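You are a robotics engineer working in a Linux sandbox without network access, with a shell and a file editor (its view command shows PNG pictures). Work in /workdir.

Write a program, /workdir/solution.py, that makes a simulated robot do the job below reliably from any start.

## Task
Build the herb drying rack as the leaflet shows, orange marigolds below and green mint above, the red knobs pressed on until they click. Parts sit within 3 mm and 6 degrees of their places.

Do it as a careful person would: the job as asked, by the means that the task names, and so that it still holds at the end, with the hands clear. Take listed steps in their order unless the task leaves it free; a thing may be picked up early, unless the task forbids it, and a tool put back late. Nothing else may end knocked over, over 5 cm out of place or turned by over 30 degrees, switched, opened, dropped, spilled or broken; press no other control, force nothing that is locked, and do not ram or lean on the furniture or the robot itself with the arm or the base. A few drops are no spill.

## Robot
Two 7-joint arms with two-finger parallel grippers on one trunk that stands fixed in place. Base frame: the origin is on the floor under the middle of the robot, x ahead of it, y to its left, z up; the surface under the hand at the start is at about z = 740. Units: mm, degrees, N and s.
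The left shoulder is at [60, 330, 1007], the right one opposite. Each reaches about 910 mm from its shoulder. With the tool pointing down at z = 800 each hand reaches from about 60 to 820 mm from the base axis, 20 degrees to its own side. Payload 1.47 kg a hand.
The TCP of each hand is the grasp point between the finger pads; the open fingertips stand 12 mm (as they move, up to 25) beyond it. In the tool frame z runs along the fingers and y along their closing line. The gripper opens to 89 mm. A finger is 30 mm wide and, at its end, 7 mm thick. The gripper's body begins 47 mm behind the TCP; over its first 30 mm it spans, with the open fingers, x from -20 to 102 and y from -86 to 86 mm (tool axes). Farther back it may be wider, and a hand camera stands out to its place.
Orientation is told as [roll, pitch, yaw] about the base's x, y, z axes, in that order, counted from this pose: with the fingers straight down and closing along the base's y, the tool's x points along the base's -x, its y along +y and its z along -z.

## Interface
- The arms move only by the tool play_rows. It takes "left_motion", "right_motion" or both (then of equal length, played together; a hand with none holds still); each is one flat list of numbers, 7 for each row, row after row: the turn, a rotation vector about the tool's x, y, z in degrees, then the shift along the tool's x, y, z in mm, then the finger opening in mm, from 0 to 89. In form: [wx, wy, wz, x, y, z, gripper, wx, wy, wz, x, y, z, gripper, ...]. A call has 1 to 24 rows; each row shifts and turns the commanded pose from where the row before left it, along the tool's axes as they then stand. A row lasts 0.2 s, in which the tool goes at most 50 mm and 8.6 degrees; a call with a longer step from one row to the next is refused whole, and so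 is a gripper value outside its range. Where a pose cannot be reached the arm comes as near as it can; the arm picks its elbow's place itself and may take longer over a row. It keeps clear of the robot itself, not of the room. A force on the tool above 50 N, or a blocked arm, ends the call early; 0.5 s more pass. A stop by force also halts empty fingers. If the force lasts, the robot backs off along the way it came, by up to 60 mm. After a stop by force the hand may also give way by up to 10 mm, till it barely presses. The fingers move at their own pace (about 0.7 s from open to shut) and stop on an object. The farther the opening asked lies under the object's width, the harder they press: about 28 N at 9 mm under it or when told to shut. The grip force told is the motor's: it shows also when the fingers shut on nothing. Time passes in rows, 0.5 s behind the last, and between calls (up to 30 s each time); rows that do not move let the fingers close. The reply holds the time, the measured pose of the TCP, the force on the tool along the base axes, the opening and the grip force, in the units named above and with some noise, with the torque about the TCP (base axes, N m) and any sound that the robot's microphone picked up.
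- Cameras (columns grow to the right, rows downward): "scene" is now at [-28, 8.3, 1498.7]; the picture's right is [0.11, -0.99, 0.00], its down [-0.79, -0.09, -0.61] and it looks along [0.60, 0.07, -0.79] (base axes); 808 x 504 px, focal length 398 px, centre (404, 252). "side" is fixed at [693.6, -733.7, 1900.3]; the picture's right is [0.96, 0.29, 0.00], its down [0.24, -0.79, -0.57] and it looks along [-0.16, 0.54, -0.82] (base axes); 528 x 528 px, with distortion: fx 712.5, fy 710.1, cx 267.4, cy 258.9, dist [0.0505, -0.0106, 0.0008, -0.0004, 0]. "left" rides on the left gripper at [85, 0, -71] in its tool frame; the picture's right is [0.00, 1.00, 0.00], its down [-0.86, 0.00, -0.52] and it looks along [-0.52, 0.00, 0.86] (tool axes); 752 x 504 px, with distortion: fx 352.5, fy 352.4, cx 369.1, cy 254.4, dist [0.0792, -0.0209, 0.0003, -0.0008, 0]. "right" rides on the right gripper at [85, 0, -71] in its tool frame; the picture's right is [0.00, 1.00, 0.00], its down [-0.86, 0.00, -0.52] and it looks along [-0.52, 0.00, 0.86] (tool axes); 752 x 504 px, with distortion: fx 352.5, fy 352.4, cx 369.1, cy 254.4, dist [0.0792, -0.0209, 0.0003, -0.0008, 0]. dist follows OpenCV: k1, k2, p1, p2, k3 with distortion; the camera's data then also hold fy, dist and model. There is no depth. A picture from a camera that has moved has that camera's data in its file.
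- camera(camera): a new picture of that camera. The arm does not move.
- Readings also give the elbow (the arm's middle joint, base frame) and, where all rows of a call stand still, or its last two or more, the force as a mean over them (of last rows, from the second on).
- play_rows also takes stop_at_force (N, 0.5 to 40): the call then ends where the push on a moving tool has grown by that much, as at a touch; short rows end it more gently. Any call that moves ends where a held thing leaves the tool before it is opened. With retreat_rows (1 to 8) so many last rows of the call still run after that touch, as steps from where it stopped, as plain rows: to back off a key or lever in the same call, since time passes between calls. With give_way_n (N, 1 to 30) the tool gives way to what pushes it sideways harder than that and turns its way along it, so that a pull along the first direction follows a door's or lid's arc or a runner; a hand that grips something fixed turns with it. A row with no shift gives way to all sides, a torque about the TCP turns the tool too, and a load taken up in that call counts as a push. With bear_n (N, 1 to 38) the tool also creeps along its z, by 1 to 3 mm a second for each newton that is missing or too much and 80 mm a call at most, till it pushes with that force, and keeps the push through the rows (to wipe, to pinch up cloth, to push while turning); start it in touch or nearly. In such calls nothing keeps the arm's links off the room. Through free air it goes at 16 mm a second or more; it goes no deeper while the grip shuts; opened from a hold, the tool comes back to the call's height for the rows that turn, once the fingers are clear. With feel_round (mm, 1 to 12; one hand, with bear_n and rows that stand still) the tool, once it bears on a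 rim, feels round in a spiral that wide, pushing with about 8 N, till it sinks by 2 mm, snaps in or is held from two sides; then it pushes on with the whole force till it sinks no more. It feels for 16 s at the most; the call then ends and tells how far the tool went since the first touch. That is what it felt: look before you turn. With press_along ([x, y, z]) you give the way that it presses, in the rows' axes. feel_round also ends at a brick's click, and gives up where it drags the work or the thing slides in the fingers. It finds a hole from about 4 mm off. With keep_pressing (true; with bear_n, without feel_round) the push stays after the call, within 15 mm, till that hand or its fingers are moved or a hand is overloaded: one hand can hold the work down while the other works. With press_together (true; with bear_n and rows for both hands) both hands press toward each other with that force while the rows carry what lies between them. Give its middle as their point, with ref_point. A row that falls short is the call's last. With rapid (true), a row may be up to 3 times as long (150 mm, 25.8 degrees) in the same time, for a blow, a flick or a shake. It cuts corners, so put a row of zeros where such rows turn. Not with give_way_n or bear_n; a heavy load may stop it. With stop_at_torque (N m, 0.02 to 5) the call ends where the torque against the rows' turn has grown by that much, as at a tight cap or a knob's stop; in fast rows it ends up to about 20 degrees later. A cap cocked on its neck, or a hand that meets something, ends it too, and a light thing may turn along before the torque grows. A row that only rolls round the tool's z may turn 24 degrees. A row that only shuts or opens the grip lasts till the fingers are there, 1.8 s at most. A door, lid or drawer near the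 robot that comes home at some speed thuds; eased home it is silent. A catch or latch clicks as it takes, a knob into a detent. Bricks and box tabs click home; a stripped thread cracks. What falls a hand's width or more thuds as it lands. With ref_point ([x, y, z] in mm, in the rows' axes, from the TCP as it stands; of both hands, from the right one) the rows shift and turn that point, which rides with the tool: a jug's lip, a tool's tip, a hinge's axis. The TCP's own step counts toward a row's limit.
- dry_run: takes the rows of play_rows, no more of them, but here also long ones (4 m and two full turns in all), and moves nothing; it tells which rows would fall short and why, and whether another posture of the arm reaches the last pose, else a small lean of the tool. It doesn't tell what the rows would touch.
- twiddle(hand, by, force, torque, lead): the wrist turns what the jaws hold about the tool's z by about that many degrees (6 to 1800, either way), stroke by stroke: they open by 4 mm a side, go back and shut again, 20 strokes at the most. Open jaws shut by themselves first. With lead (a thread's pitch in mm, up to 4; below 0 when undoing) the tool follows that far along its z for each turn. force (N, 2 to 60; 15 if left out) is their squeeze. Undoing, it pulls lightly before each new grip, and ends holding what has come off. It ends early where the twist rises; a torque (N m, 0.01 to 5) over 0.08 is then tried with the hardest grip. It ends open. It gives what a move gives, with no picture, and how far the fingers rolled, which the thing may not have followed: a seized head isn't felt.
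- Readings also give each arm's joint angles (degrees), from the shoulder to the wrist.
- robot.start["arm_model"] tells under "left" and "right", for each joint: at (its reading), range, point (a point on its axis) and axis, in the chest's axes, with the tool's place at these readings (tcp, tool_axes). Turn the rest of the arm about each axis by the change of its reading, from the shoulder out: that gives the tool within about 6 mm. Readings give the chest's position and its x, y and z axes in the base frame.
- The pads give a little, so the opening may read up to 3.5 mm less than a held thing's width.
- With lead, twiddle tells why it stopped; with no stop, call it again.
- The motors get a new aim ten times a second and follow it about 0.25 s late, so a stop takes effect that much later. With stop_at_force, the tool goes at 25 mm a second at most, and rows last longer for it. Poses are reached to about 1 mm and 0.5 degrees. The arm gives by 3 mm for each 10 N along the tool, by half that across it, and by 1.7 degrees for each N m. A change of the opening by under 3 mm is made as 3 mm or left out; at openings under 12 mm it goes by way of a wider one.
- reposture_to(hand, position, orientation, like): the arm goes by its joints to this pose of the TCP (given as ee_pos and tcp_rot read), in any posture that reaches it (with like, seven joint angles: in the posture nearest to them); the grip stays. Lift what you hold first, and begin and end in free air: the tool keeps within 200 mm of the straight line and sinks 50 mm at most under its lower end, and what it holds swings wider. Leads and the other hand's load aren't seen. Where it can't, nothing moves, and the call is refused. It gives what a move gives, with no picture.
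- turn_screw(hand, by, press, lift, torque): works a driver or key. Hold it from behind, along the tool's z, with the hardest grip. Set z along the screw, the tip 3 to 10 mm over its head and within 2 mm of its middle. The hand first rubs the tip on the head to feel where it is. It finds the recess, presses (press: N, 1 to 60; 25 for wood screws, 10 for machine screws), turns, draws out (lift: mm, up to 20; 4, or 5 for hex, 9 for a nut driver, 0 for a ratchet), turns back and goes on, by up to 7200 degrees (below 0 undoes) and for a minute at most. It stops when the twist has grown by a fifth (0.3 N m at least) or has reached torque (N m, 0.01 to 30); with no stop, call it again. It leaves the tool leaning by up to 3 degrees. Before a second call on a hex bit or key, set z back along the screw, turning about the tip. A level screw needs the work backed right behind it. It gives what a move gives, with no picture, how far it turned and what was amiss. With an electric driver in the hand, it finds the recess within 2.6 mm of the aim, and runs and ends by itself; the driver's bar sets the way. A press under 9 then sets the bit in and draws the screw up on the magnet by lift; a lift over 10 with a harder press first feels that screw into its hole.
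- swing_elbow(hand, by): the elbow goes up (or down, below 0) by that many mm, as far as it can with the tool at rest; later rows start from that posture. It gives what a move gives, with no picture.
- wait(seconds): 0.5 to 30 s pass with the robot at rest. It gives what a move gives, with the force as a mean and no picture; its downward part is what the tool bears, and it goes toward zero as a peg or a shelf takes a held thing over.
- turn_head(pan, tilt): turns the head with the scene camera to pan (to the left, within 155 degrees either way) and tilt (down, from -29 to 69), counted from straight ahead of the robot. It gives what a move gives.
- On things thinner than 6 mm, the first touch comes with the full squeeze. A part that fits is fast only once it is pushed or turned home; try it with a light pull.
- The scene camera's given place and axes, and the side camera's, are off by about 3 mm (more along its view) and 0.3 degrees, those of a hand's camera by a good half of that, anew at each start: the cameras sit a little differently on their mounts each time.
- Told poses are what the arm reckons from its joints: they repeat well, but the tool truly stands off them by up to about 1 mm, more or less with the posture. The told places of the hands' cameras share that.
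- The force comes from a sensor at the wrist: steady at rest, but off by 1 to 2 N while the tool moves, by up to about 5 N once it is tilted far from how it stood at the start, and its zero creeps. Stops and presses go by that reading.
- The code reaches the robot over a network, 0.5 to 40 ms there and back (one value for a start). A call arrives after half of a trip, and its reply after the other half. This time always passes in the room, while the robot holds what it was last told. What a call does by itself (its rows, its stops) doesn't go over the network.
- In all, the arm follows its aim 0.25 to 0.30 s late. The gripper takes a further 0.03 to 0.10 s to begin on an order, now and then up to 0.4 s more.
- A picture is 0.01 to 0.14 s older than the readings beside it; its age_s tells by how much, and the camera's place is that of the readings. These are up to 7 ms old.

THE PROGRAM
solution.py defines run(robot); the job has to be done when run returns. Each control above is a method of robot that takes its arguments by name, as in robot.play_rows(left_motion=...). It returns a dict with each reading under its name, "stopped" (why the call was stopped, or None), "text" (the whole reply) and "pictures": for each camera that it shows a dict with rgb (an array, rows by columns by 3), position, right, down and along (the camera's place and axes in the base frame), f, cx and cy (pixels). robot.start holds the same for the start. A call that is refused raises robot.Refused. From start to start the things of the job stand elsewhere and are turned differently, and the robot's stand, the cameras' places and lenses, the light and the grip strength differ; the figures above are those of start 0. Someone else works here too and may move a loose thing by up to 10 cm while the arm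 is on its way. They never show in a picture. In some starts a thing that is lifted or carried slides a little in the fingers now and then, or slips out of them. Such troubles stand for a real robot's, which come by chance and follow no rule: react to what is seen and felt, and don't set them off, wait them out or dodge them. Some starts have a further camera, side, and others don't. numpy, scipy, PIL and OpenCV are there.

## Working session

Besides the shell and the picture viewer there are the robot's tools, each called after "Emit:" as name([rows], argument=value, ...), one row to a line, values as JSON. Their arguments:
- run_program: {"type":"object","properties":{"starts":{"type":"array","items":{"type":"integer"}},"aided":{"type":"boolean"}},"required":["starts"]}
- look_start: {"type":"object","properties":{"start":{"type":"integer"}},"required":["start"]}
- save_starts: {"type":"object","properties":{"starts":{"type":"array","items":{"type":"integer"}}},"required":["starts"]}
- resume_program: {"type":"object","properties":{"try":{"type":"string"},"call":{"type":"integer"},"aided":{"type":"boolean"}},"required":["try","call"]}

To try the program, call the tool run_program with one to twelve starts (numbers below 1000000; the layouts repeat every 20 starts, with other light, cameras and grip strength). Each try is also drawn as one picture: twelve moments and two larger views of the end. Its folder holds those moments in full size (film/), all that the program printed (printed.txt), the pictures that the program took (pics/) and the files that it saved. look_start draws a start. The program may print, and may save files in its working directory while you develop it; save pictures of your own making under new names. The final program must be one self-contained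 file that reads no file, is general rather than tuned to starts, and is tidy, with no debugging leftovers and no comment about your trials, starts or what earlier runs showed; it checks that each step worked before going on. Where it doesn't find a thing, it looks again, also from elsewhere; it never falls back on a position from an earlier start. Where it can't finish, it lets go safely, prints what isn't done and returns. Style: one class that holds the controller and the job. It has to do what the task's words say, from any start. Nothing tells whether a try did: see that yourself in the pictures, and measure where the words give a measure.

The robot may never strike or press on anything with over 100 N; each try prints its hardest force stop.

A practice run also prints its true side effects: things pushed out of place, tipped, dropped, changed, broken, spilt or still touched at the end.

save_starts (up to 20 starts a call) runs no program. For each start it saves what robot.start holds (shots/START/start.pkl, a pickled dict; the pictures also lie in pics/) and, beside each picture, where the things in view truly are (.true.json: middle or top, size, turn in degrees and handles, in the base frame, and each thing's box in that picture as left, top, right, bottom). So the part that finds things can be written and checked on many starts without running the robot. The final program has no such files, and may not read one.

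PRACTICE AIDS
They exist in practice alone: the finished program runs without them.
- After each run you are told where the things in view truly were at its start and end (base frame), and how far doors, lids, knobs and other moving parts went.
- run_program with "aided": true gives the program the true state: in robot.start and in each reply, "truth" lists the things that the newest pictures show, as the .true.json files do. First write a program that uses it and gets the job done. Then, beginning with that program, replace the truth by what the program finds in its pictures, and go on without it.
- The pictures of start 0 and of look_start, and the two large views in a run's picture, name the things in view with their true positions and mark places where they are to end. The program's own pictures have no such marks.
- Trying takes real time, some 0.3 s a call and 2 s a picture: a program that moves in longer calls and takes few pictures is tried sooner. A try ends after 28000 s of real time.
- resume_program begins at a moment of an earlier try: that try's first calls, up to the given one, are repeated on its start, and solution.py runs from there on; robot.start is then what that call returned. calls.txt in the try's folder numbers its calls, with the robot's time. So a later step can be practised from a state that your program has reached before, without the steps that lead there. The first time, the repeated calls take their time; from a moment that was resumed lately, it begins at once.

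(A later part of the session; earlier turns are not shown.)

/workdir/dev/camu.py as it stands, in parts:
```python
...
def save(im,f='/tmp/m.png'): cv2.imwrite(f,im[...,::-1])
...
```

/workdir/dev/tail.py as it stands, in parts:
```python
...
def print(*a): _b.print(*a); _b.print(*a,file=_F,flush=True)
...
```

Emit:
run_program(starts=[1200,2341,3562,4783,5905,6126,7348,8569,9791,10912,11133,12354])

```text
start 1200: the program ran to its end; ended at 578 s after 320 calls; force stops 0; side effects: none; picture: runs/019_start1200/film.png
truly, at the start (base frame, mm): drying rack base middle [609.0, 178.0, 758.0], turned 120.0 degrees; marigold screen middle [727.0, 424.0, 753.0], turned 161.0 degrees; mint screen middle [596.0, -170.0, 753.0], turned -77.0 degrees; short post middle [418.0, 125.0, 780.0], turned -42.0 degrees; long post middle [489.0, 419.0, 789.0], turned -121.0 degrees; short post middle [425.0, 202.0, 780.0], turned 36.0 degrees; long post middle [417.0, -114.0, 789.0], turned -104.0 degrees; short post middle [441.0, 300.0, 780.0], turned -68.0 degrees; long post middle [548.0, 418.0, 789.0], turned -113.0 degrees; short post middle [641.0, 7.0, 780.0], turned 88.0 degrees; long post middle [555.0, -347.0, 789.0], turned -56.0 degrees; post knob middle [427.0, -281.0, 754.0], turned 136.0 degrees; post knob middle [407.0, 79.0, 754.0], turned -176.0 degrees; post knob middle [350.0, 149.0, 754.0], turned 32.0 degrees; post knob middle [414.0, -25.0, 754.0], turned 168.0 degrees
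truly, at the end (base frame, mm): drying rack base middle [609.0, 178.0, 758.0], turned 120.0 degrees; marigold screen middle [610.0, 177.0, 825.0], turned 120.0 degrees; mint screen middle [610.0, 177.0, 911.0], turned -60.0 degrees; short post middle [603.0, 72.0, 802.0], turned -42.0 degrees; long post middle [516.0, 225.0, 877.0], turned -149.0 degrees; short post middle [516.0, 225.0, 803.0], turned 35.0 degrees; long post middle [704.0, 130.0, 877.0], turned -75.0 degrees; short post middle [616.0, 283.0, 803.0], turned -69.0 degrees; long post middle [616.0, 283.0, 877.0], turned -128.0 degrees; short post middle [703.0, 130.0, 802.0], turned 103.0 degrees; long post middle [603.0, 72.0, 877.0], turned -1.0 degrees; post knob middle [704.0, 130.0, 928.0], turned -180.0 degrees; post knob middle [616.0, 283.0, 928.0], turned -147.0 degrees; post knob middle [516.0, 225.0, 928.0], turned 46.0 degrees; post knob middle [603.0, 72.0, 928.0], turned -178.0 degrees; lavender basket middle [474.0, -725.0, 763.0], turned -90.0 degrees
Trying again: a long post slipped out of the fingers.
The rack is built.

start 2341: the program ran to its end; ended at 510 s after 283 calls; force stops 0; side effects: none; picture: runs/019_start2341/film.png
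truly, at the start (base frame, mm): drying rack base middle [553.0, 117.0, 758.0], turned 16.0 degrees; marigold screen middle [637.0, 385.0, 753.0], turned -95.0 degrees; mint screen middle [585.0, -214.0, 753.0], turned -71.0 degrees; short post middle [423.0, 536.0, 780.0], turned 35.0 degrees; long post middle [440.0, 391.0, 789.0], turned -85.0 degrees; short post middle [337.0, 68.0, 780.0], turned -49.0 degrees; long post middle [403.0, -89.0, 789.0], turned -65.0 degrees; short post middle [399.0, 77.0, 780.0], turned 175.0 degrees; long post middle [483.0, 464.0, 789.0], turned -124.0 degrees; short post middle [650.0, -16.0, 780.0], turned -140.0 degrees; long post middle [367.0, -255.0, 789.0], turned -87.0 degrees; post knob middle [363.0, 425.0, 754.0], turned 11.0 degrees; post knob middle [494.0, 329.0, 754.0], turned 152.0 degrees; post knob middle [399.0, 199.0, 754.0], turned 99.0 degrees; post knob middle [286.0, 65.0, 754.0], turned 140.0 degrees; leaflet middle [820.0, 48.0, 873.0], turned -91.0 degrees
truly, at the end (base frame, mm): drying rack base middle [553.0, 117.0, 758.0], turned 16.0 degrees; marigold screen middle [553.0, 117.0, 825.0], turned -164.0 degrees; mint screen middle [554.0, 117.0, 911.0], turned 16.0 degrees; short post middle [621.0, 197.0, 802.0], turned -9.0 degrees; long post middle [453.0, 148.0, 877.0], turned -114.0 degrees; short post middle [654.0, 86.0, 802.0], turned -18.0 degrees; long post middle [485.0, 37.0, 877.0], turned -49.0 degrees; short post middle [485.0, 37.0, 802.0], turned 162.0 degrees; long post middle [622.0, 197.0, 877.0], turned -152.0 degrees; short post middle [452.0, 148.0, 802.0], turned -124.0 degrees; long post middle [654.0, 86.0, 877.0], turned -41.0 degrees; post knob middle [622.0,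 197.0, 928.0], turned -18.0 degrees; post knob middle [654.0, 86.0, 928.0], turned 138.0 degrees; post knob middle [453.0, 148.0, 928.0], turned 100.0 degrees; post knob middle [485.0, 37.0, 928.0], turned 157.0 degrees; lavender basket middle [424.0, -725.0, 763.0], turned -90.0 degrees
The rack is built.

start 3562: the program ran to its end; ended at 520 s after 279 calls; force stops 0; side effects: none; picture: runs/019_start3562/film.png
truly, at the start (base frame, mm): drying rack base middle [488.0, 72.0, 758.0], turned 176.0 degrees; marigold screen middle [616.0, 492.0, 753.0], turned 11.0 degrees; mint screen middle [582.0, -279.0, 753.0], turned 27.0 degrees; short post middle [581.0, 234.0, 780.0], turned -56.0 degrees; long post middle [427.0, 471.0, 789.0], turned -78.0 degrees; short post middle [273.0, 52.0, 780.0], turned -96.0 degrees; long post middle [529.0, -68.0, 789.0], turned -77.0 degrees; short post middle [341.0, 292.0, 780.0], turned -15.0 degrees; long post middle [405.0, 394.0, 789.0], turned -63.0 degrees; short post middle [514.0, 235.0, 780.0], turned -79.0 degrees; long post middle [417.0, -125.0, 789.0], turned -104.0 degrees; post knob middle [413.0, 202.0, 754.0], turned -12.0 degrees; post knob middle [631.0, 220.0, 754.0], turned -81.0 degrees; post knob middle [360.0, -50.0, 754.0], turned -86.0 degrees; post knob middle [618.0, -43.0, 754.0], turned 41.0 degrees
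truly, at the end (base frame, mm): drying rack base middle [488.0, 72.0, 758.0], turned 176.0 degrees; marigold screen middle [489.0, 71.0, 825.0], turned -4.0 degrees; mint screen middle [489.0, 71.0, 911.0], turned -4.0 degrees; short post middle [580.0, 124.0, 802.0], turned -75.0 degrees; long post middle [580.0, 124.0, 877.0], turned -126.0 degrees; short post middle [397.0, 19.0, 802.0], turned -84.0 degrees; long post middle [573.0, 8.0, 877.0], turned -65.0 degrees; short post middle [404.0, 135.0, 802.0], turned -33.0 degrees; long post middle [405.0, 135.0, 877.0], turned -96.0 degrees; short post middle [573.0, 8.0, 803.0], turned -97.0 degrees; long post middle [397.0, 19.0, 877.0], turned -93.0 degrees; post knob middle [405.0, 135.0, 928.0], turned 0.0 degrees; post knob middle [580.0, 124.0, 928.0], turned -70.0 degrees; post knob middle [397.0, 19.0, 928.0], turned -69.0 degrees; post knob middle [573.0, 8.0, 928.0], turned 66.0 degrees; lavender basket middle [424.0, -675.0, 763.0], turned -90.0 degrees
The rack is built.

start 4783: the program ran to its end; ended at 549 s after 291 calls; force stops 0; side effects: none; picture: runs/019_start4783/film.png
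truly, at the start (base frame, mm): drying rack base middle [520.0, 112.0, 758.0], turned -95.0 degrees; marigold screen middle [551.0, 469.0, 753.0], turned 79.0 degrees; mint screen middle [545.0, -270.0, 753.0], turned 180.0 degrees; short post middle [278.0, 406.0, 780.0], turned -6.0 degrees; long post middle [414.0, 436.0, 789.0], turned -96.0 degrees; short post middle [318.0, -102.0, 780.0], turned -148.0 degrees; long post middle [446.0, -29.0, 789.0], turned -71.0 degrees; short post middle [641.0, 230.0, 780.0], turned -36.0 degrees; long post middle [359.0, 493.0, 789.0], turned -60.0 degrees; short post middle [344.0, 218.0, 780.0], turned -119.0 degrees; long post middle [298.0, -169.0, 789.0], turned -97.0 degrees; post knob middle [395.0, -35.0, 754.0], turned -150.0 degrees; post knob middle [409.0, 267.0, 754.0], turned 155.0 degrees; post knob middle [340.0, 7.0, 754.0], turned -115.0 degrees; post knob middle [278.0, 203.0, 754.0], turned -180.0 degrees; leaflet middle [796.0, 25.0, 873.0], turned -88.0 degrees
truly, at the end (base frame, mm): drying rack base middle [520.0, 112.0, 758.0], turned -95.0 degrees; marigold screen middle [520.0, 112.0, 825.0], turned 86.0 degrees; mint screen middle [521.0, 112.0, 911.0], turned 85.0 degrees; short post middle [469.0, 204.0, 802.0], turned -40.0 degrees; long post middle [585.0, 195.0, 877.0], turned -131.0 degrees; short post middle [455.0, 29.0, 802.0], turned -122.0 degrees; long post middle [571.0, 19.0, 877.0], turned -76.0 degrees; short post middle [585.0, 195.0, 802.0], turned -41.0 degrees; long post middle [470.0, 204.0, 877.0], turned -111.0 degrees; short post middle [571.0, 20.0, 802.0], turned -153.0 degrees; long post middle [455.0, 29.0, 877.0], turned -73.0 degrees; post knob middle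 [571.0, 19.0, 928.0], turned -139.0 degrees; post knob middle [470.0, 204.0, 928.0], turned 150.0 degrees; post knob middle [585.0, 195.0, 928.0], turned -74.0 degrees; post knob middle [455.0, 29.0, 928.0], turned 160.0 degrees; lavender basket middle [424.0, -675.0, 763.0], turned -90.0 degrees
The rack is built.

start 5905: the program ran to its end; ended at 526 s after 285 calls; force stops 0; side effects: none; picture: runs/019_start5905/film.png
truly, at the start (base frame, mm): drying rack base middle [567.0, 183.0, 758.0], turned -74.0 degrees; marigold screen middle [548.0, 472.0, 753.0], turned -99.0 degrees; mint screen middle [624.0, -203.0, 753.0], turned -164.0 degrees; short post middle [408.0, 75.0, 780.0], turned -155.0 degrees; long post middle [381.0, 468.0, 789.0], turned -66.0 degrees; short post middle [336.0, -20.0, 780.0], turned 56.0 degrees; long post middle [417.0, -172.0, 789.0], turned -71.0 degrees; short post middle [325.0, 364.0, 780.0], turned 28.0 degrees; long post middle [379.0, 544.0, 789.0], turned -78.0 degrees; short post middle [415.0, -84.0, 780.0], turned -173.0 degrees; long post middle [456.0, -276.0, 789.0], turned -89.0 degrees; post knob middle [288.0, 98.0, 754.0], turned 173.0 degrees; post knob middle [406.0, 363.0, 754.0], turned -103.0 degrees; post knob middle [435.0, 187.0, 754.0], turned 1.0 degrees; post knob middle [332.0, 265.0, 754.0], turned -89.0 degrees; leaflet middle [825.0, 225.0, 873.0], turned -88.0 degrees
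truly, at the end (base frame, mm): drying rack base middle [567.0, 183.0, 758.0], turned -74.0 degrees; marigold screen middle [567.0, 183.0, 825.0], turned -74.0 degrees; mint screen middle [567.0, 184.0, 911.0], turned -74.0 degrees; short post middle [487.0, 252.0, 802.0], turned -124.0 degrees; long post middle [487.0, 252.0, 877.0], turned -94.0 degrees; short post middle [536.0, 82.0, 802.0], turned 42.0 degrees; long post middle [647.0, 115.0, 877.0], turned -40.0 degrees; short post middle [598.0, 284.0, 802.0], turned 14.0 degrees; long post middle [598.0, 284.0, 877.0], turned -122.0 degrees; short post middle [647.0, 115.0, 802.0], turned -143.0 degrees; long post middle [536.0, 83.0, 877.0], turned -58.0 degrees; post knob middle [487.0, 252.0, 928.0], turned -154.0 degrees; post knob middle [598.0, 284.0, 928.0], turned -115.0 degrees; post knob middle [647.0, 115.0, 928.0], turned 17.0 degrees; post knob middle [536.0, 83.0, 928.0], turned -117.0 degrees; lavender basket middle [425.0, -675.0, 763.0], turned -90.0 degrees
The rack is built.

start 6126: the program ran to its end; ended at 552 s after 304 calls; force stops 0; side effects: none; picture: runs/019_start6126/film.png
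truly, at the start (base frame, mm): drying rack base middle [619.0, 140.0, 758.0], turned -90.0 degrees; marigold screen middle [826.0, 460.0, 753.0], turned -174.0 degrees; mint screen middle [699.0, -166.0, 753.0], turned 92.0 degrees; short post middle [453.0, 311.0, 780.0], turned 140.0 degrees; long post middle [627.0, 406.0, 789.0], turned -62.0 degrees; short post middle [429.0, -56.0, 780.0], turned -97.0 degrees; long post middle [391.0, -101.0, 789.0], turned -58.0 degrees; short post middle [497.0, 139.0, 780.0], turned 134.0 degrees; long post middle [503.0, 465.0, 789.0], turned -106.0 degrees; short post middle [560.0, -67.0, 780.0], turned -3.0 degrees; long post middle [530.0, -208.0, 789.0], turned -86.0 degrees; post knob middle [466.0, 77.0, 754.0], turned 76.0 degrees; post knob middle [681.0, -17.0, 754.0], turned 175.0 degrees; post knob middle [622.0, 329.0, 754.0], turned -15.0 degrees; post knob middle [421.0, -154.0, 754.0], turned 54.0 degrees
truly, at the end (base frame, mm): drying rack base middle [619.0, 141.0, 758.0], turned -90.0 degrees; marigold screen middle [620.0, 140.0, 825.0], turned -90.0 degrees; mint screen middle [619.0, 140.0, 911.0], turned 90.0 degrees; short post middle [561.0, 228.0, 802.0], turned 125.0 degrees; long post middle [677.0, 229.0, 877.0], turned -77.0 degrees; short post middle [562.0, 52.0, 802.0], turned -82.0 degrees; long post middle [678.0, 53.0, 877.0], turned -28.0 degrees; short post middle [677.0, 229.0, 802.0], turned 149.0 degrees; long post middle [561.0, 228.0, 877.0], turned -136.0 degrees; short post middle [678.0, 53.0, 802.0], turned 13.0 degrees; long post middle [562.0, 52.0, 877.0], turned -71.0 degrees; post knob middle [561.0, 228.0, 928.0], turned 90.0 degrees; post knob middle [677.0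, 53.0, 928.0], turned 160.0 degrees; post knob middle [677.0, 228.0, 928.0], turned -30.0 degrees; post knob middle [562.0, 52.0, 928.0], turned 84.0 degrees; lavender basket middle [525.0, -675.0, 763.0], turned -90.0 degrees
The rack is built.

start 7348: the program ran to its end; ended at 540 s after 295 calls; force stops 0; side effects: none; picture: runs/019_start7348/film.png
truly, at the start (base frame, mm): drying rack base middle [520.0, -10.0, 758.0], turned -90.0 degrees; marigold screen middle [562.0, 286.0, 753.0], turned -81.0 degrees; mint screen middle [661.0, -396.0, 753.0], turned 74.0 degrees; short post middle [311.0, -46.0, 780.0], turned 122.0 degrees; long post middle [350.0, 290.0, 789.0], turned -84.0 degrees; short post middle [563.0, -172.0, 780.0], turned 179.0 degrees; long post middle [508.0, -200.0, 789.0], turned -121.0 degrees; short post middle [623.0, 139.0, 780.0], turned 114.0 degrees; long post middle [399.0, 339.0, 789.0], turned -115.0 degrees; short post middle [399.0, 35.0, 780.0], turned 89.0 degrees; long post middle [397.0, -370.0, 789.0], turned -58.0 degrees; post knob middle [381.0, -93.0, 754.0], turned 79.0 degrees; post knob middle [316.0, -158.0, 754.0], turned 143.0 degrees; post knob middle [512.0, 130.0, 754.0], turned -73.0 degrees; post knob middle [314.0, 135.0, 754.0], turned 110.0 degrees; leaflet middle [768.0, 17.0, 873.0], turned -90.0 degrees
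truly, at the end (base frame, mm): drying rack base middle [520.0, -10.0, 758.0], turned -90.0 degrees; marigold screen middle [520.0, -9.0, 825.0], turned -90.0 degrees; mint screen middle [520.0, -10.0, 911.0], turned 90.0 degrees; short post middle [462.0, -98.0, 802.0], turned 107.0 degrees; long post middle [462.0, 78.0, 877.0], turned -98.0 degrees; short post middle [578.0, -98.0, 802.0], turned 179.0 degrees; long post middle [578.0, -98.0, 877.0], turned -122.0 degrees; short post middle [578.0, 78.0, 802.0], turned 114.0 degrees; long post middle [578.0, 78.0, 877.0], turned -145.0 degrees; short post middle [462.0, 78.0, 802.0], turned 90.0 degrees; long post middle [462.0, -98.0, 877.0], turned -29.0 degrees; post knob middle [462.0, 79.0, 928.0], turned 76.0 degrees; post knob middle [462.0, -98.0, 928.0], turned 158.0 degrees; post knob middle [578.0, 78.0, 928.0], turned -118.0 degrees; post knob middle [578.0, -98.0, 928.0], turned 80.0 degrees; honey dish middle [414.0, 763.0, 757.0], turned -90.0 degrees
Trying again: a knob is not where it was.
The rack is built.

start 8569: the program ran to its end; ended at 500 s after 287 calls; force stops 0; side effects: none; picture: runs/019_start8569/film.png
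truly, at the start (base frame, mm): drying rack base middle [479.0, 62.0, 758.0], turned 95.0 degrees; marigold screen middle [509.0, 431.0, 753.0], turned -104.0 degrees; mint screen middle [537.0, -174.0, 753.0], turned -86.0 degrees; short post middle [334.0, 4.0, 780.0], turned -162.0 degrees; long post middle [318.0, 386.0, 789.0], turned -61.0 degrees; short post middle [370.0, -310.0, 780.0], turned -120.0 degrees; long post middle [277.0, -112.0, 789.0], turned -56.0 degrees; short post middle [323.0, 294.0, 780.0], turned -25.0 degrees; long post middle [255.0, 386.0, 789.0], turned -74.0 degrees; short post middle [370.0, -225.0, 780.0], turned -37.0 degrees; long post middle [424.0, -157.0, 789.0], turned -105.0 degrees; post knob middle [461.0, 275.0, 754.0], turned -115.0 degrees; post knob middle [542.0, 236.0, 754.0], turned 166.0 degrees; post knob middle [352.0, 481.0, 754.0], turned -129.0 degrees; post knob middle [279.0, 89.0, 754.0], turned 178.0 degrees; leaflet middle [760.0, 13.0, 873.0], turned -84.0 degrees
truly, at the end (base frame, mm): drying rack base middle [479.0, 62.0, 758.0], turned 95.0 degrees; marigold screen middle [480.0, 62.0, 825.0], turned -85.0 degrees; mint screen middle [480.0, 62.0, 911.0], turned -85.0 degrees; short post middle [529.0, 155.0, 802.0], turned -126.0 degrees; long post middle [529.0, 155.0, 877.0], turned -97.0 degrees; short post middle [546.0, -21.0, 802.0], turned -84.0 degrees; long post middle [430.0, -32.0, 877.0], turned -35.0 degrees; short post middle [414.0, 144.0, 802.0], turned -35.0 degrees; long post middle [414.0, 143.0, 877.0], turned -98.0 degrees; short post middle [430.0, -32.0, 802.0], turned -17.0 degrees; long post middle [546.0, -20.0, 877.0], turned -85.0 degrees; post knob middle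 [529.0, 155.0, 928.0], turned -125.0 degrees; post knob middle [545.0, -20.0, 928.0], turned 141.0 degrees; post knob middle [414.0, 143.0, 928.0], turned 177.0 degrees; post knob middle [430.0, -31.0, 928.0], turned 155.0 degrees; lavender basket middle [375.0, -725.0, 763.0], turned -90.0 degrees
The rack is built.

start 9791: the program ran to its end; ended at 542 s after 283 calls; force stops 0; side effects: none; picture: runs/019_start9791/film.png
truly, at the start (base frame, mm): drying rack base middle [472.0, 195.0, 758.0], turned -114.0 degrees; marigold screen middle [527.0, 524.0, 753.0], turned -108.0 degrees; mint screen middle [499.0, -95.0, 753.0], turned 1.0 degrees; short post middle [291.0, 159.0, 780.0], turned -78.0 degrees; long post middle [283.0, 434.0, 789.0], turned -97.0 degrees; short post middle [351.0, -372.0, 780.0], turned 124.0 degrees; long post middle [427.0, -203.0, 789.0], turned -128.0 degrees; short post middle [347.0, 361.0, 780.0], turned 2.0 degrees; long post middle [384.0, 480.0, 789.0], turned -128.0 degrees; short post middle [248.0, -236.0, 780.0], turned 3.0 degrees; long post middle [287.0, -258.0, 789.0], turned -98.0 degrees; post knob middle [302.0, 287.0, 754.0], turned 42.0 degrees; post knob middle [260.0, 46.0, 754.0], turned 175.0 degrees; post knob middle [306.0, 213.0, 754.0], turned 18.0 degrees; post knob middle [293.0, -39.0, 754.0], turned 79.0 degrees; leaflet middle [726.0, 12.0, 873.0], turned -86.0 degrees
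truly, at the end (base frame, mm): drying rack base middle [472.0, 195.0, 758.0], turned -114.0 degrees; marigold screen middle [472.0, 195.0, 825.0], turned -114.0 degrees; mint screen middle [473.0, 195.0, 911.0], turned 66.0 degrees; short post middle [383.0, 139.0, 802.0], turned -88.0 degrees; long post middle [456.0, 299.0, 877.0], turned -122.0 degrees; short post middle [489.0, 91.0, 802.0], turned 175.0 degrees; long post middle [489.0, 91.0, 877.0], turned -107.0 degrees; short post middle [455.0, 299.0, 802.0], turned -8.0 degrees; long post middle [562.0, 251.0, 877.0], turned -167.0 degrees; short post middle [561.0, 251.0, 802.0], turned 69.0 degrees; long post middle [384.0, 139.0, 877.0], turned -63.0 degrees; post knob middle [384.0, 139.0, 928.0], turned 35.0 degrees; post knob middle [455.0, 299.0, 928.0], turned -134.0 degrees; post knob middle [489.0, 92.0, 928.0], turned -6.0 degrees; post knob middle [561.0, 252.0, 928.0], turned 130.0 degrees; lavender basket middle [375.0, -675.0, 763.0], turned -90.0 degrees
The rack is built.

start 10912: the program ran to its end; ended at 509 s after 286 calls; force stops 0; side effects: none; picture: runs/019_start10912/film.png
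truly, at the start (base frame, mm): drying rack base middle [532.0, 23.0, 758.0], turned 89.0 degrees; marigold screen middle [645.0, 375.0, 753.0], turned 79.0 degrees; mint screen middle [590.0, -273.0, 753.0], turned -93.0 degrees; short post middle [289.0, 177.0, 780.0], turned 48.0 degrees; long post middle [417.0, 285.0, 789.0], turned -69.0 degrees; short post middle [403.0, -67.0, 780.0], turned -101.0 degrees; long post middle [416.0, -280.0, 789.0], turned -81.0 degrees; short post middle [315.0, 308.0, 780.0], turned -166.0 degrees; long post middle [478.0, 401.0, 789.0], turned -83.0 degrees; short post middle [358.0, 90.0, 780.0], turned -11.0 degrees; long post middle [461.0, -306.0, 789.0], turned -108.0 degrees; post knob middle [298.0, 114.0, 754.0], turned -178.0 degrees; post knob middle [358.0, -105.0, 754.0], turned -57.0 degrees; post knob middle [367.0, 251.0, 754.0], turned -89.0 degrees; post knob middle [389.0, 25.0, 754.0], turned -98.0 degrees; leaflet middle [783.0, -40.0, 873.0], turned -88.0 degrees
truly, at the end (base frame, mm): drying rack base middle [532.0, 23.0, 758.0], turned 89.0 degrees; marigold screen middle [533.0, 23.0, 825.0], turned 89.0 degrees; mint screen middle [533.0, 23.0, 911.0], turned -91.0 degrees; short post middle [589.0, -66.0, 802.0], turned 2.0 degrees; long post middle [476.0, 112.0, 877.0], turned -85.0 degrees; short post middle [473.0, -64.0, 802.0], turned -101.0 degrees; long post middle [474.0, -64.0, 877.0], turned -52.0 degrees; short post middle [475.0, 112.0, 802.0], turned 178.0 degrees; long post middle [592.0, 110.0, 877.0], turned -114.0 degrees; short post middle [592.0, 110.0, 802.0], turned 3.0 degrees; long post middle [589.0, -66.0, 877.0], turned -78.0 degrees; post knob middle [473.0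, -64.0, 928.0], turned 152.0 degrees; post knob middle [589.0, -66.0, 928.0], turned -71.0 degrees; post knob middle [476.0, 112.0, 928.0], turned -105.0 degrees; post knob middle [592.0, 110.0, 928.0], turned -68.0 degrees; lavender basket middle [425.0, -775.0, 763.0], turned -90.0 degrees
The rack is built.

start 11133: the program ran to its end; ended at 526 s after 296 calls; force stops 0; side effects: none; picture: runs/019_start11133/film.png
truly, at the start (base frame, mm): drying rack base middle [482.0, 58.0, 758.0], turned -31.0 degrees; marigold screen middle [585.0, 318.0, 753.0], turned 84.0 degrees; mint screen middle [571.0, -254.0, 753.0], turned 80.0 degrees; short post middle [397.0, 285.0, 780.0], turned 71.0 degrees; long post middle [434.0, 229.0, 789.0], turned -122.0 degrees; short post middle [324.0, -205.0, 780.0], turned -31.0 degrees; long post middle [457.0, -256.0, 789.0], turned -83.0 degrees; short post middle [326.0, 131.0, 780.0], turned 178.0 degrees; long post middle [373.0, 396.0, 789.0], turned -96.0 degrees; short post middle [400.0, -177.0, 780.0], turned 58.0 degrees; long post middle [300.0, -283.0, 789.0], turned -125.0 degrees; post knob middle [289.0, 11.0, 754.0], turned -35.0 degrees; post knob middle [322.0, 198.0, 754.0], turned 168.0 degrees; post knob middle [316.0, 272.0, 754.0], turned 115.0 degrees; post knob middle [427.0, -439.0, 754.0], turned 159.0 degrees; leaflet middle [798.0, 109.0, 873.0], turned -94.0 degrees
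truly, at the end (base frame, mm): drying rack base middle [482.0, 58.0, 758.0], turned -32.0 degrees; marigold screen middle [482.0, 58.0, 825.0], turned -32.0 degrees; mint screen middle [483.0, 58.0, 911.0], turned 149.0 degrees; short post middle [438.0, 154.0, 802.0], turned 55.0 degrees; long post middle [588.0, 62.0, 877.0], turned -138.0 degrees; short post middle [588.0, 62.0, 802.0], turned 12.0 degrees; long post middle [527.0, -37.0, 877.0], turned -55.0 degrees; short post middle [377.0, 55.0, 802.0], turned 162.0 degrees; long post middle [438.0, 154.0, 877.0], turned -128.0 degrees; short post middle [527.0, -37.0, 802.0], turned 72.0 degrees; long post middle [377.0, 55.0, 877.0], turned -97.0 degrees; post knob middle [588.0, 62.0, 928.0], turned -6.0 degrees; post knob middle [377.0, 55.0, 928.0], turned 152.0 degrees; post knob middle [438.0, 154.0, 928.0], turned 99.0 degrees; post knob middle [527.0, -37.0, 928.0], turned -158.0 degrees; lavender basket middle [425.0, -775.0, 763.0], turned -90.0 degrees
The rack is built.

start 12354: the program ran to its end; ended at 510 s after 294 calls; force stops 0; side effects: none; picture: runs/019_start12354/film.png
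truly, at the start (base frame, mm): drying rack base middle [503.0, 65.0, 758.0], turned -74.0 degrees; marigold screen middle [605.0, 423.0, 753.0], turned 17.0 degrees; mint screen middle [571.0, -183.0, 753.0], turned -93.0 degrees; short post middle [286.0, 176.0, 780.0], turned -145.0 degrees; long post middle [496.0, 270.0, 789.0], turned -90.0 degrees; short post middle [313.0, -19.0, 780.0], turned 83.0 degrees; long post middle [380.0, -108.0, 789.0], turned -73.0 degrees; short post middle [446.0, 289.0, 780.0], turned -8.0 degrees; long post middle [374.0, 370.0, 789.0], turned -67.0 degrees; short post middle [332.0, -316.0, 780.0], turned -120.0 degrees; long post middle [452.0, -158.0, 789.0], turned -58.0 degrees; post knob middle [348.0, 181.0, 754.0], turned -83.0 degrees; post knob middle [356.0, -28.0, 754.0], turned -172.0 degrees; post knob middle [423.0, 479.0, 754.0], turned -97.0 degrees; post knob middle [282.0, -100.0, 754.0], turned 175.0 degrees; leaflet middle [773.0, 89.0, 873.0], turned -88.0 degrees
truly, at the end (base frame, mm): drying rack base middle [503.0, 65.0, 758.0], turned -74.0 degrees; marigold screen middle [504.0, 64.0, 825.0], turned 106.0 degrees; mint screen middle [504.0, 64.0, 911.0], turned -74.0 degrees; short post middle [423.0, 133.0, 802.0], turned -159.0 degrees; long post middle [535.0, 165.0, 877.0], turned -104.0 degrees; short post middle [472.0, -36.0, 802.0], turned 69.0 degrees; long post middle [472.0, -36.0, 877.0], turned -72.0 degrees; short post middle [535.0, 165.0, 802.0], turned -21.0 degrees; long post middle [423.0, 133.0, 877.0], turned -97.0 degrees; short post middle [584.0, -4.0, 802.0], turned -88.0 degrees; long post middle [584.0, -4.0, 877.0], turned -42.0 degrees; post knob middle [423.0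, 133.0, 928.0], turned -83.0 degrees; post knob middle [584.0, -4.0, 928.0], turned 174.0 degrees; post knob middle [535.0, 165.0, 928.0], turned -141.0 degrees; post knob middle [472.0, -36.0, 928.0], turned -170.0 degrees; lavender basket middle [375.0, -725.0, 763.0], turned -90.0 degrees
The rack is built.
```

```bash
cd /workdir; md5sum solution.py dev/solution_018.py runs/018_start104/solution.py runs/019_start1200/solution.py; grep -n -i -E "truth|open\(|pickle|debug|_DROP|trial run|start [0-9]" solution.py; grep -n "print(" solution.py; for d in runs/019_start*; do echo "$d: $(tr '\n' '|' < $d/printed.txt)"; done; ls runs/019_start7348/pics | tail -32 | tr '\n' ' '; sed -n 1,5p runs/019_start7348/calls.txt | cut -c1-200
```

```text
786254cce933f3635bc0a0521e12aa02  solution.py
786254cce933f3635bc0a0521e12aa02  dev/solution_018.py
786254cce933f3635bc0a0521e12aa02  runs/018_start104/solution.py
786254cce933f3635bc0a0521e12aa02  runs/019_start1200/solution.py
1493:                print(f"While letting go: {trouble}.")
1513:                print(f"Trying again: {trouble}.")
1521:            print(f"Stopping: {trouble}.")
1525:        print("Not done: " + "; ".join(undone) + "." if undone else "The rack is built.")
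runs/019_start10912: The rack is built.|
runs/019_start11133: The rack is built.|
runs/019_start1200: Trying again: a long post slipped out of the fingers.|The rack is built.|
runs/019_start12354: The rack is built.|
runs/019_start2341: The rack is built.|
runs/019_start3562: The rack is built.|
runs/019_start4783: The rack is built.|
runs/019_start5905: The rack is built.|
runs/019_start6126: The rack is built.|
runs/019_start7348: Trying again: a knob is not where it was.|The rack is built.|
runs/019_start8569: The rack is built.|
runs/019_start9791: The rack is built.|
277_left.json 277_left.png 280_left.json 280_left.png 289_right.json 289_right.png 291_right.json 291_right.png 294_right.json 294_right.png 298_right.json 298_right.png 301_right.json 301_right.png 305_right.json 305_right.png 308_right.json 308_right.png 315_right.json 315_right.png 317_right.json 317_right.png 319_right.json 319_right.png 323_right.json 323_right.png 327_right.json 327_right.png 331_right.json 331_right.png 334_right.json 334_right.png 1 11.8 s play_rows
2 13.5 s reposture_to
3 16.7 s play_rows
4 17.8 s dry_run
5 19.9 s play_rows
```

View /workdir/runs/019_start7348/film.png

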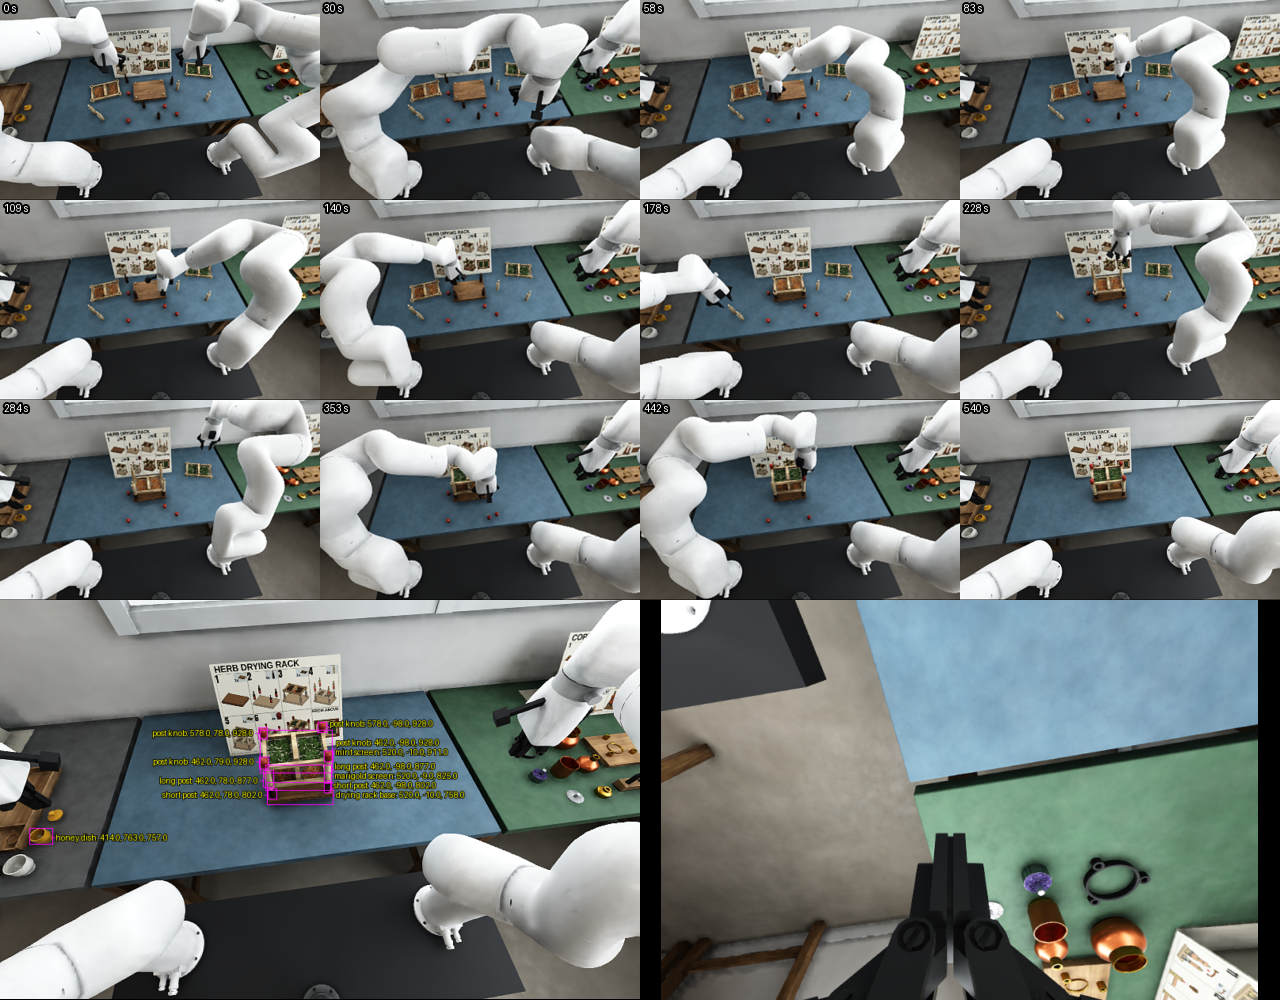

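```bash
cd /workdir; ls runs/019_start7348/film runs/019_start1200/film | tr '\n' ' '; python3 - <<'E'
import glob
from PIL import Image
F=sorted(glob.glob('/workdir/runs/019_start7348/film/*.png'))
print(F[7:11])
ims=[Image.open(f).convert('RGB') for f in F[7:11]]
w,h=ims[0].size; box=(int(w*.2),int(h*.25),int(w*.8),int(h*.75))
ims=[i.crop(box) for i in ims]; w,h=ims[0].size
M=Image.new('RGB',(2*w,2*h))
for k,i in enumerate(ims): M.paste(i,(k%2*w,k//2*h))
M.save('/tmp/m.png')
E
```

```text
runs/019_start1200/film: 00_0s.png 01_35s.png 02_62s.png 03_90s.png 04_120s.png 05_152s.png 06_182s.png 07_233s.png 08_305s.png 09_382s.png 10_475s.png 11_578s.png  runs/019_start7348/film: 00_0s.png 01_30s.png 02_58s.png 03_83s.png 04_109s.png 05_140s.png 06_178s.png 07_228s.png 08_284s.png 09_353s.png 10_442s.png 11_540s.png ['/workdir/runs/019_start7348/film/07_228s.png', '/workdir/runs/019_start7348/film/08_284s.png', '/workdir/runs/019_start7348/film/09_353s.png', '/workdir/runs/019_start7348/film/10_442s.png']
```

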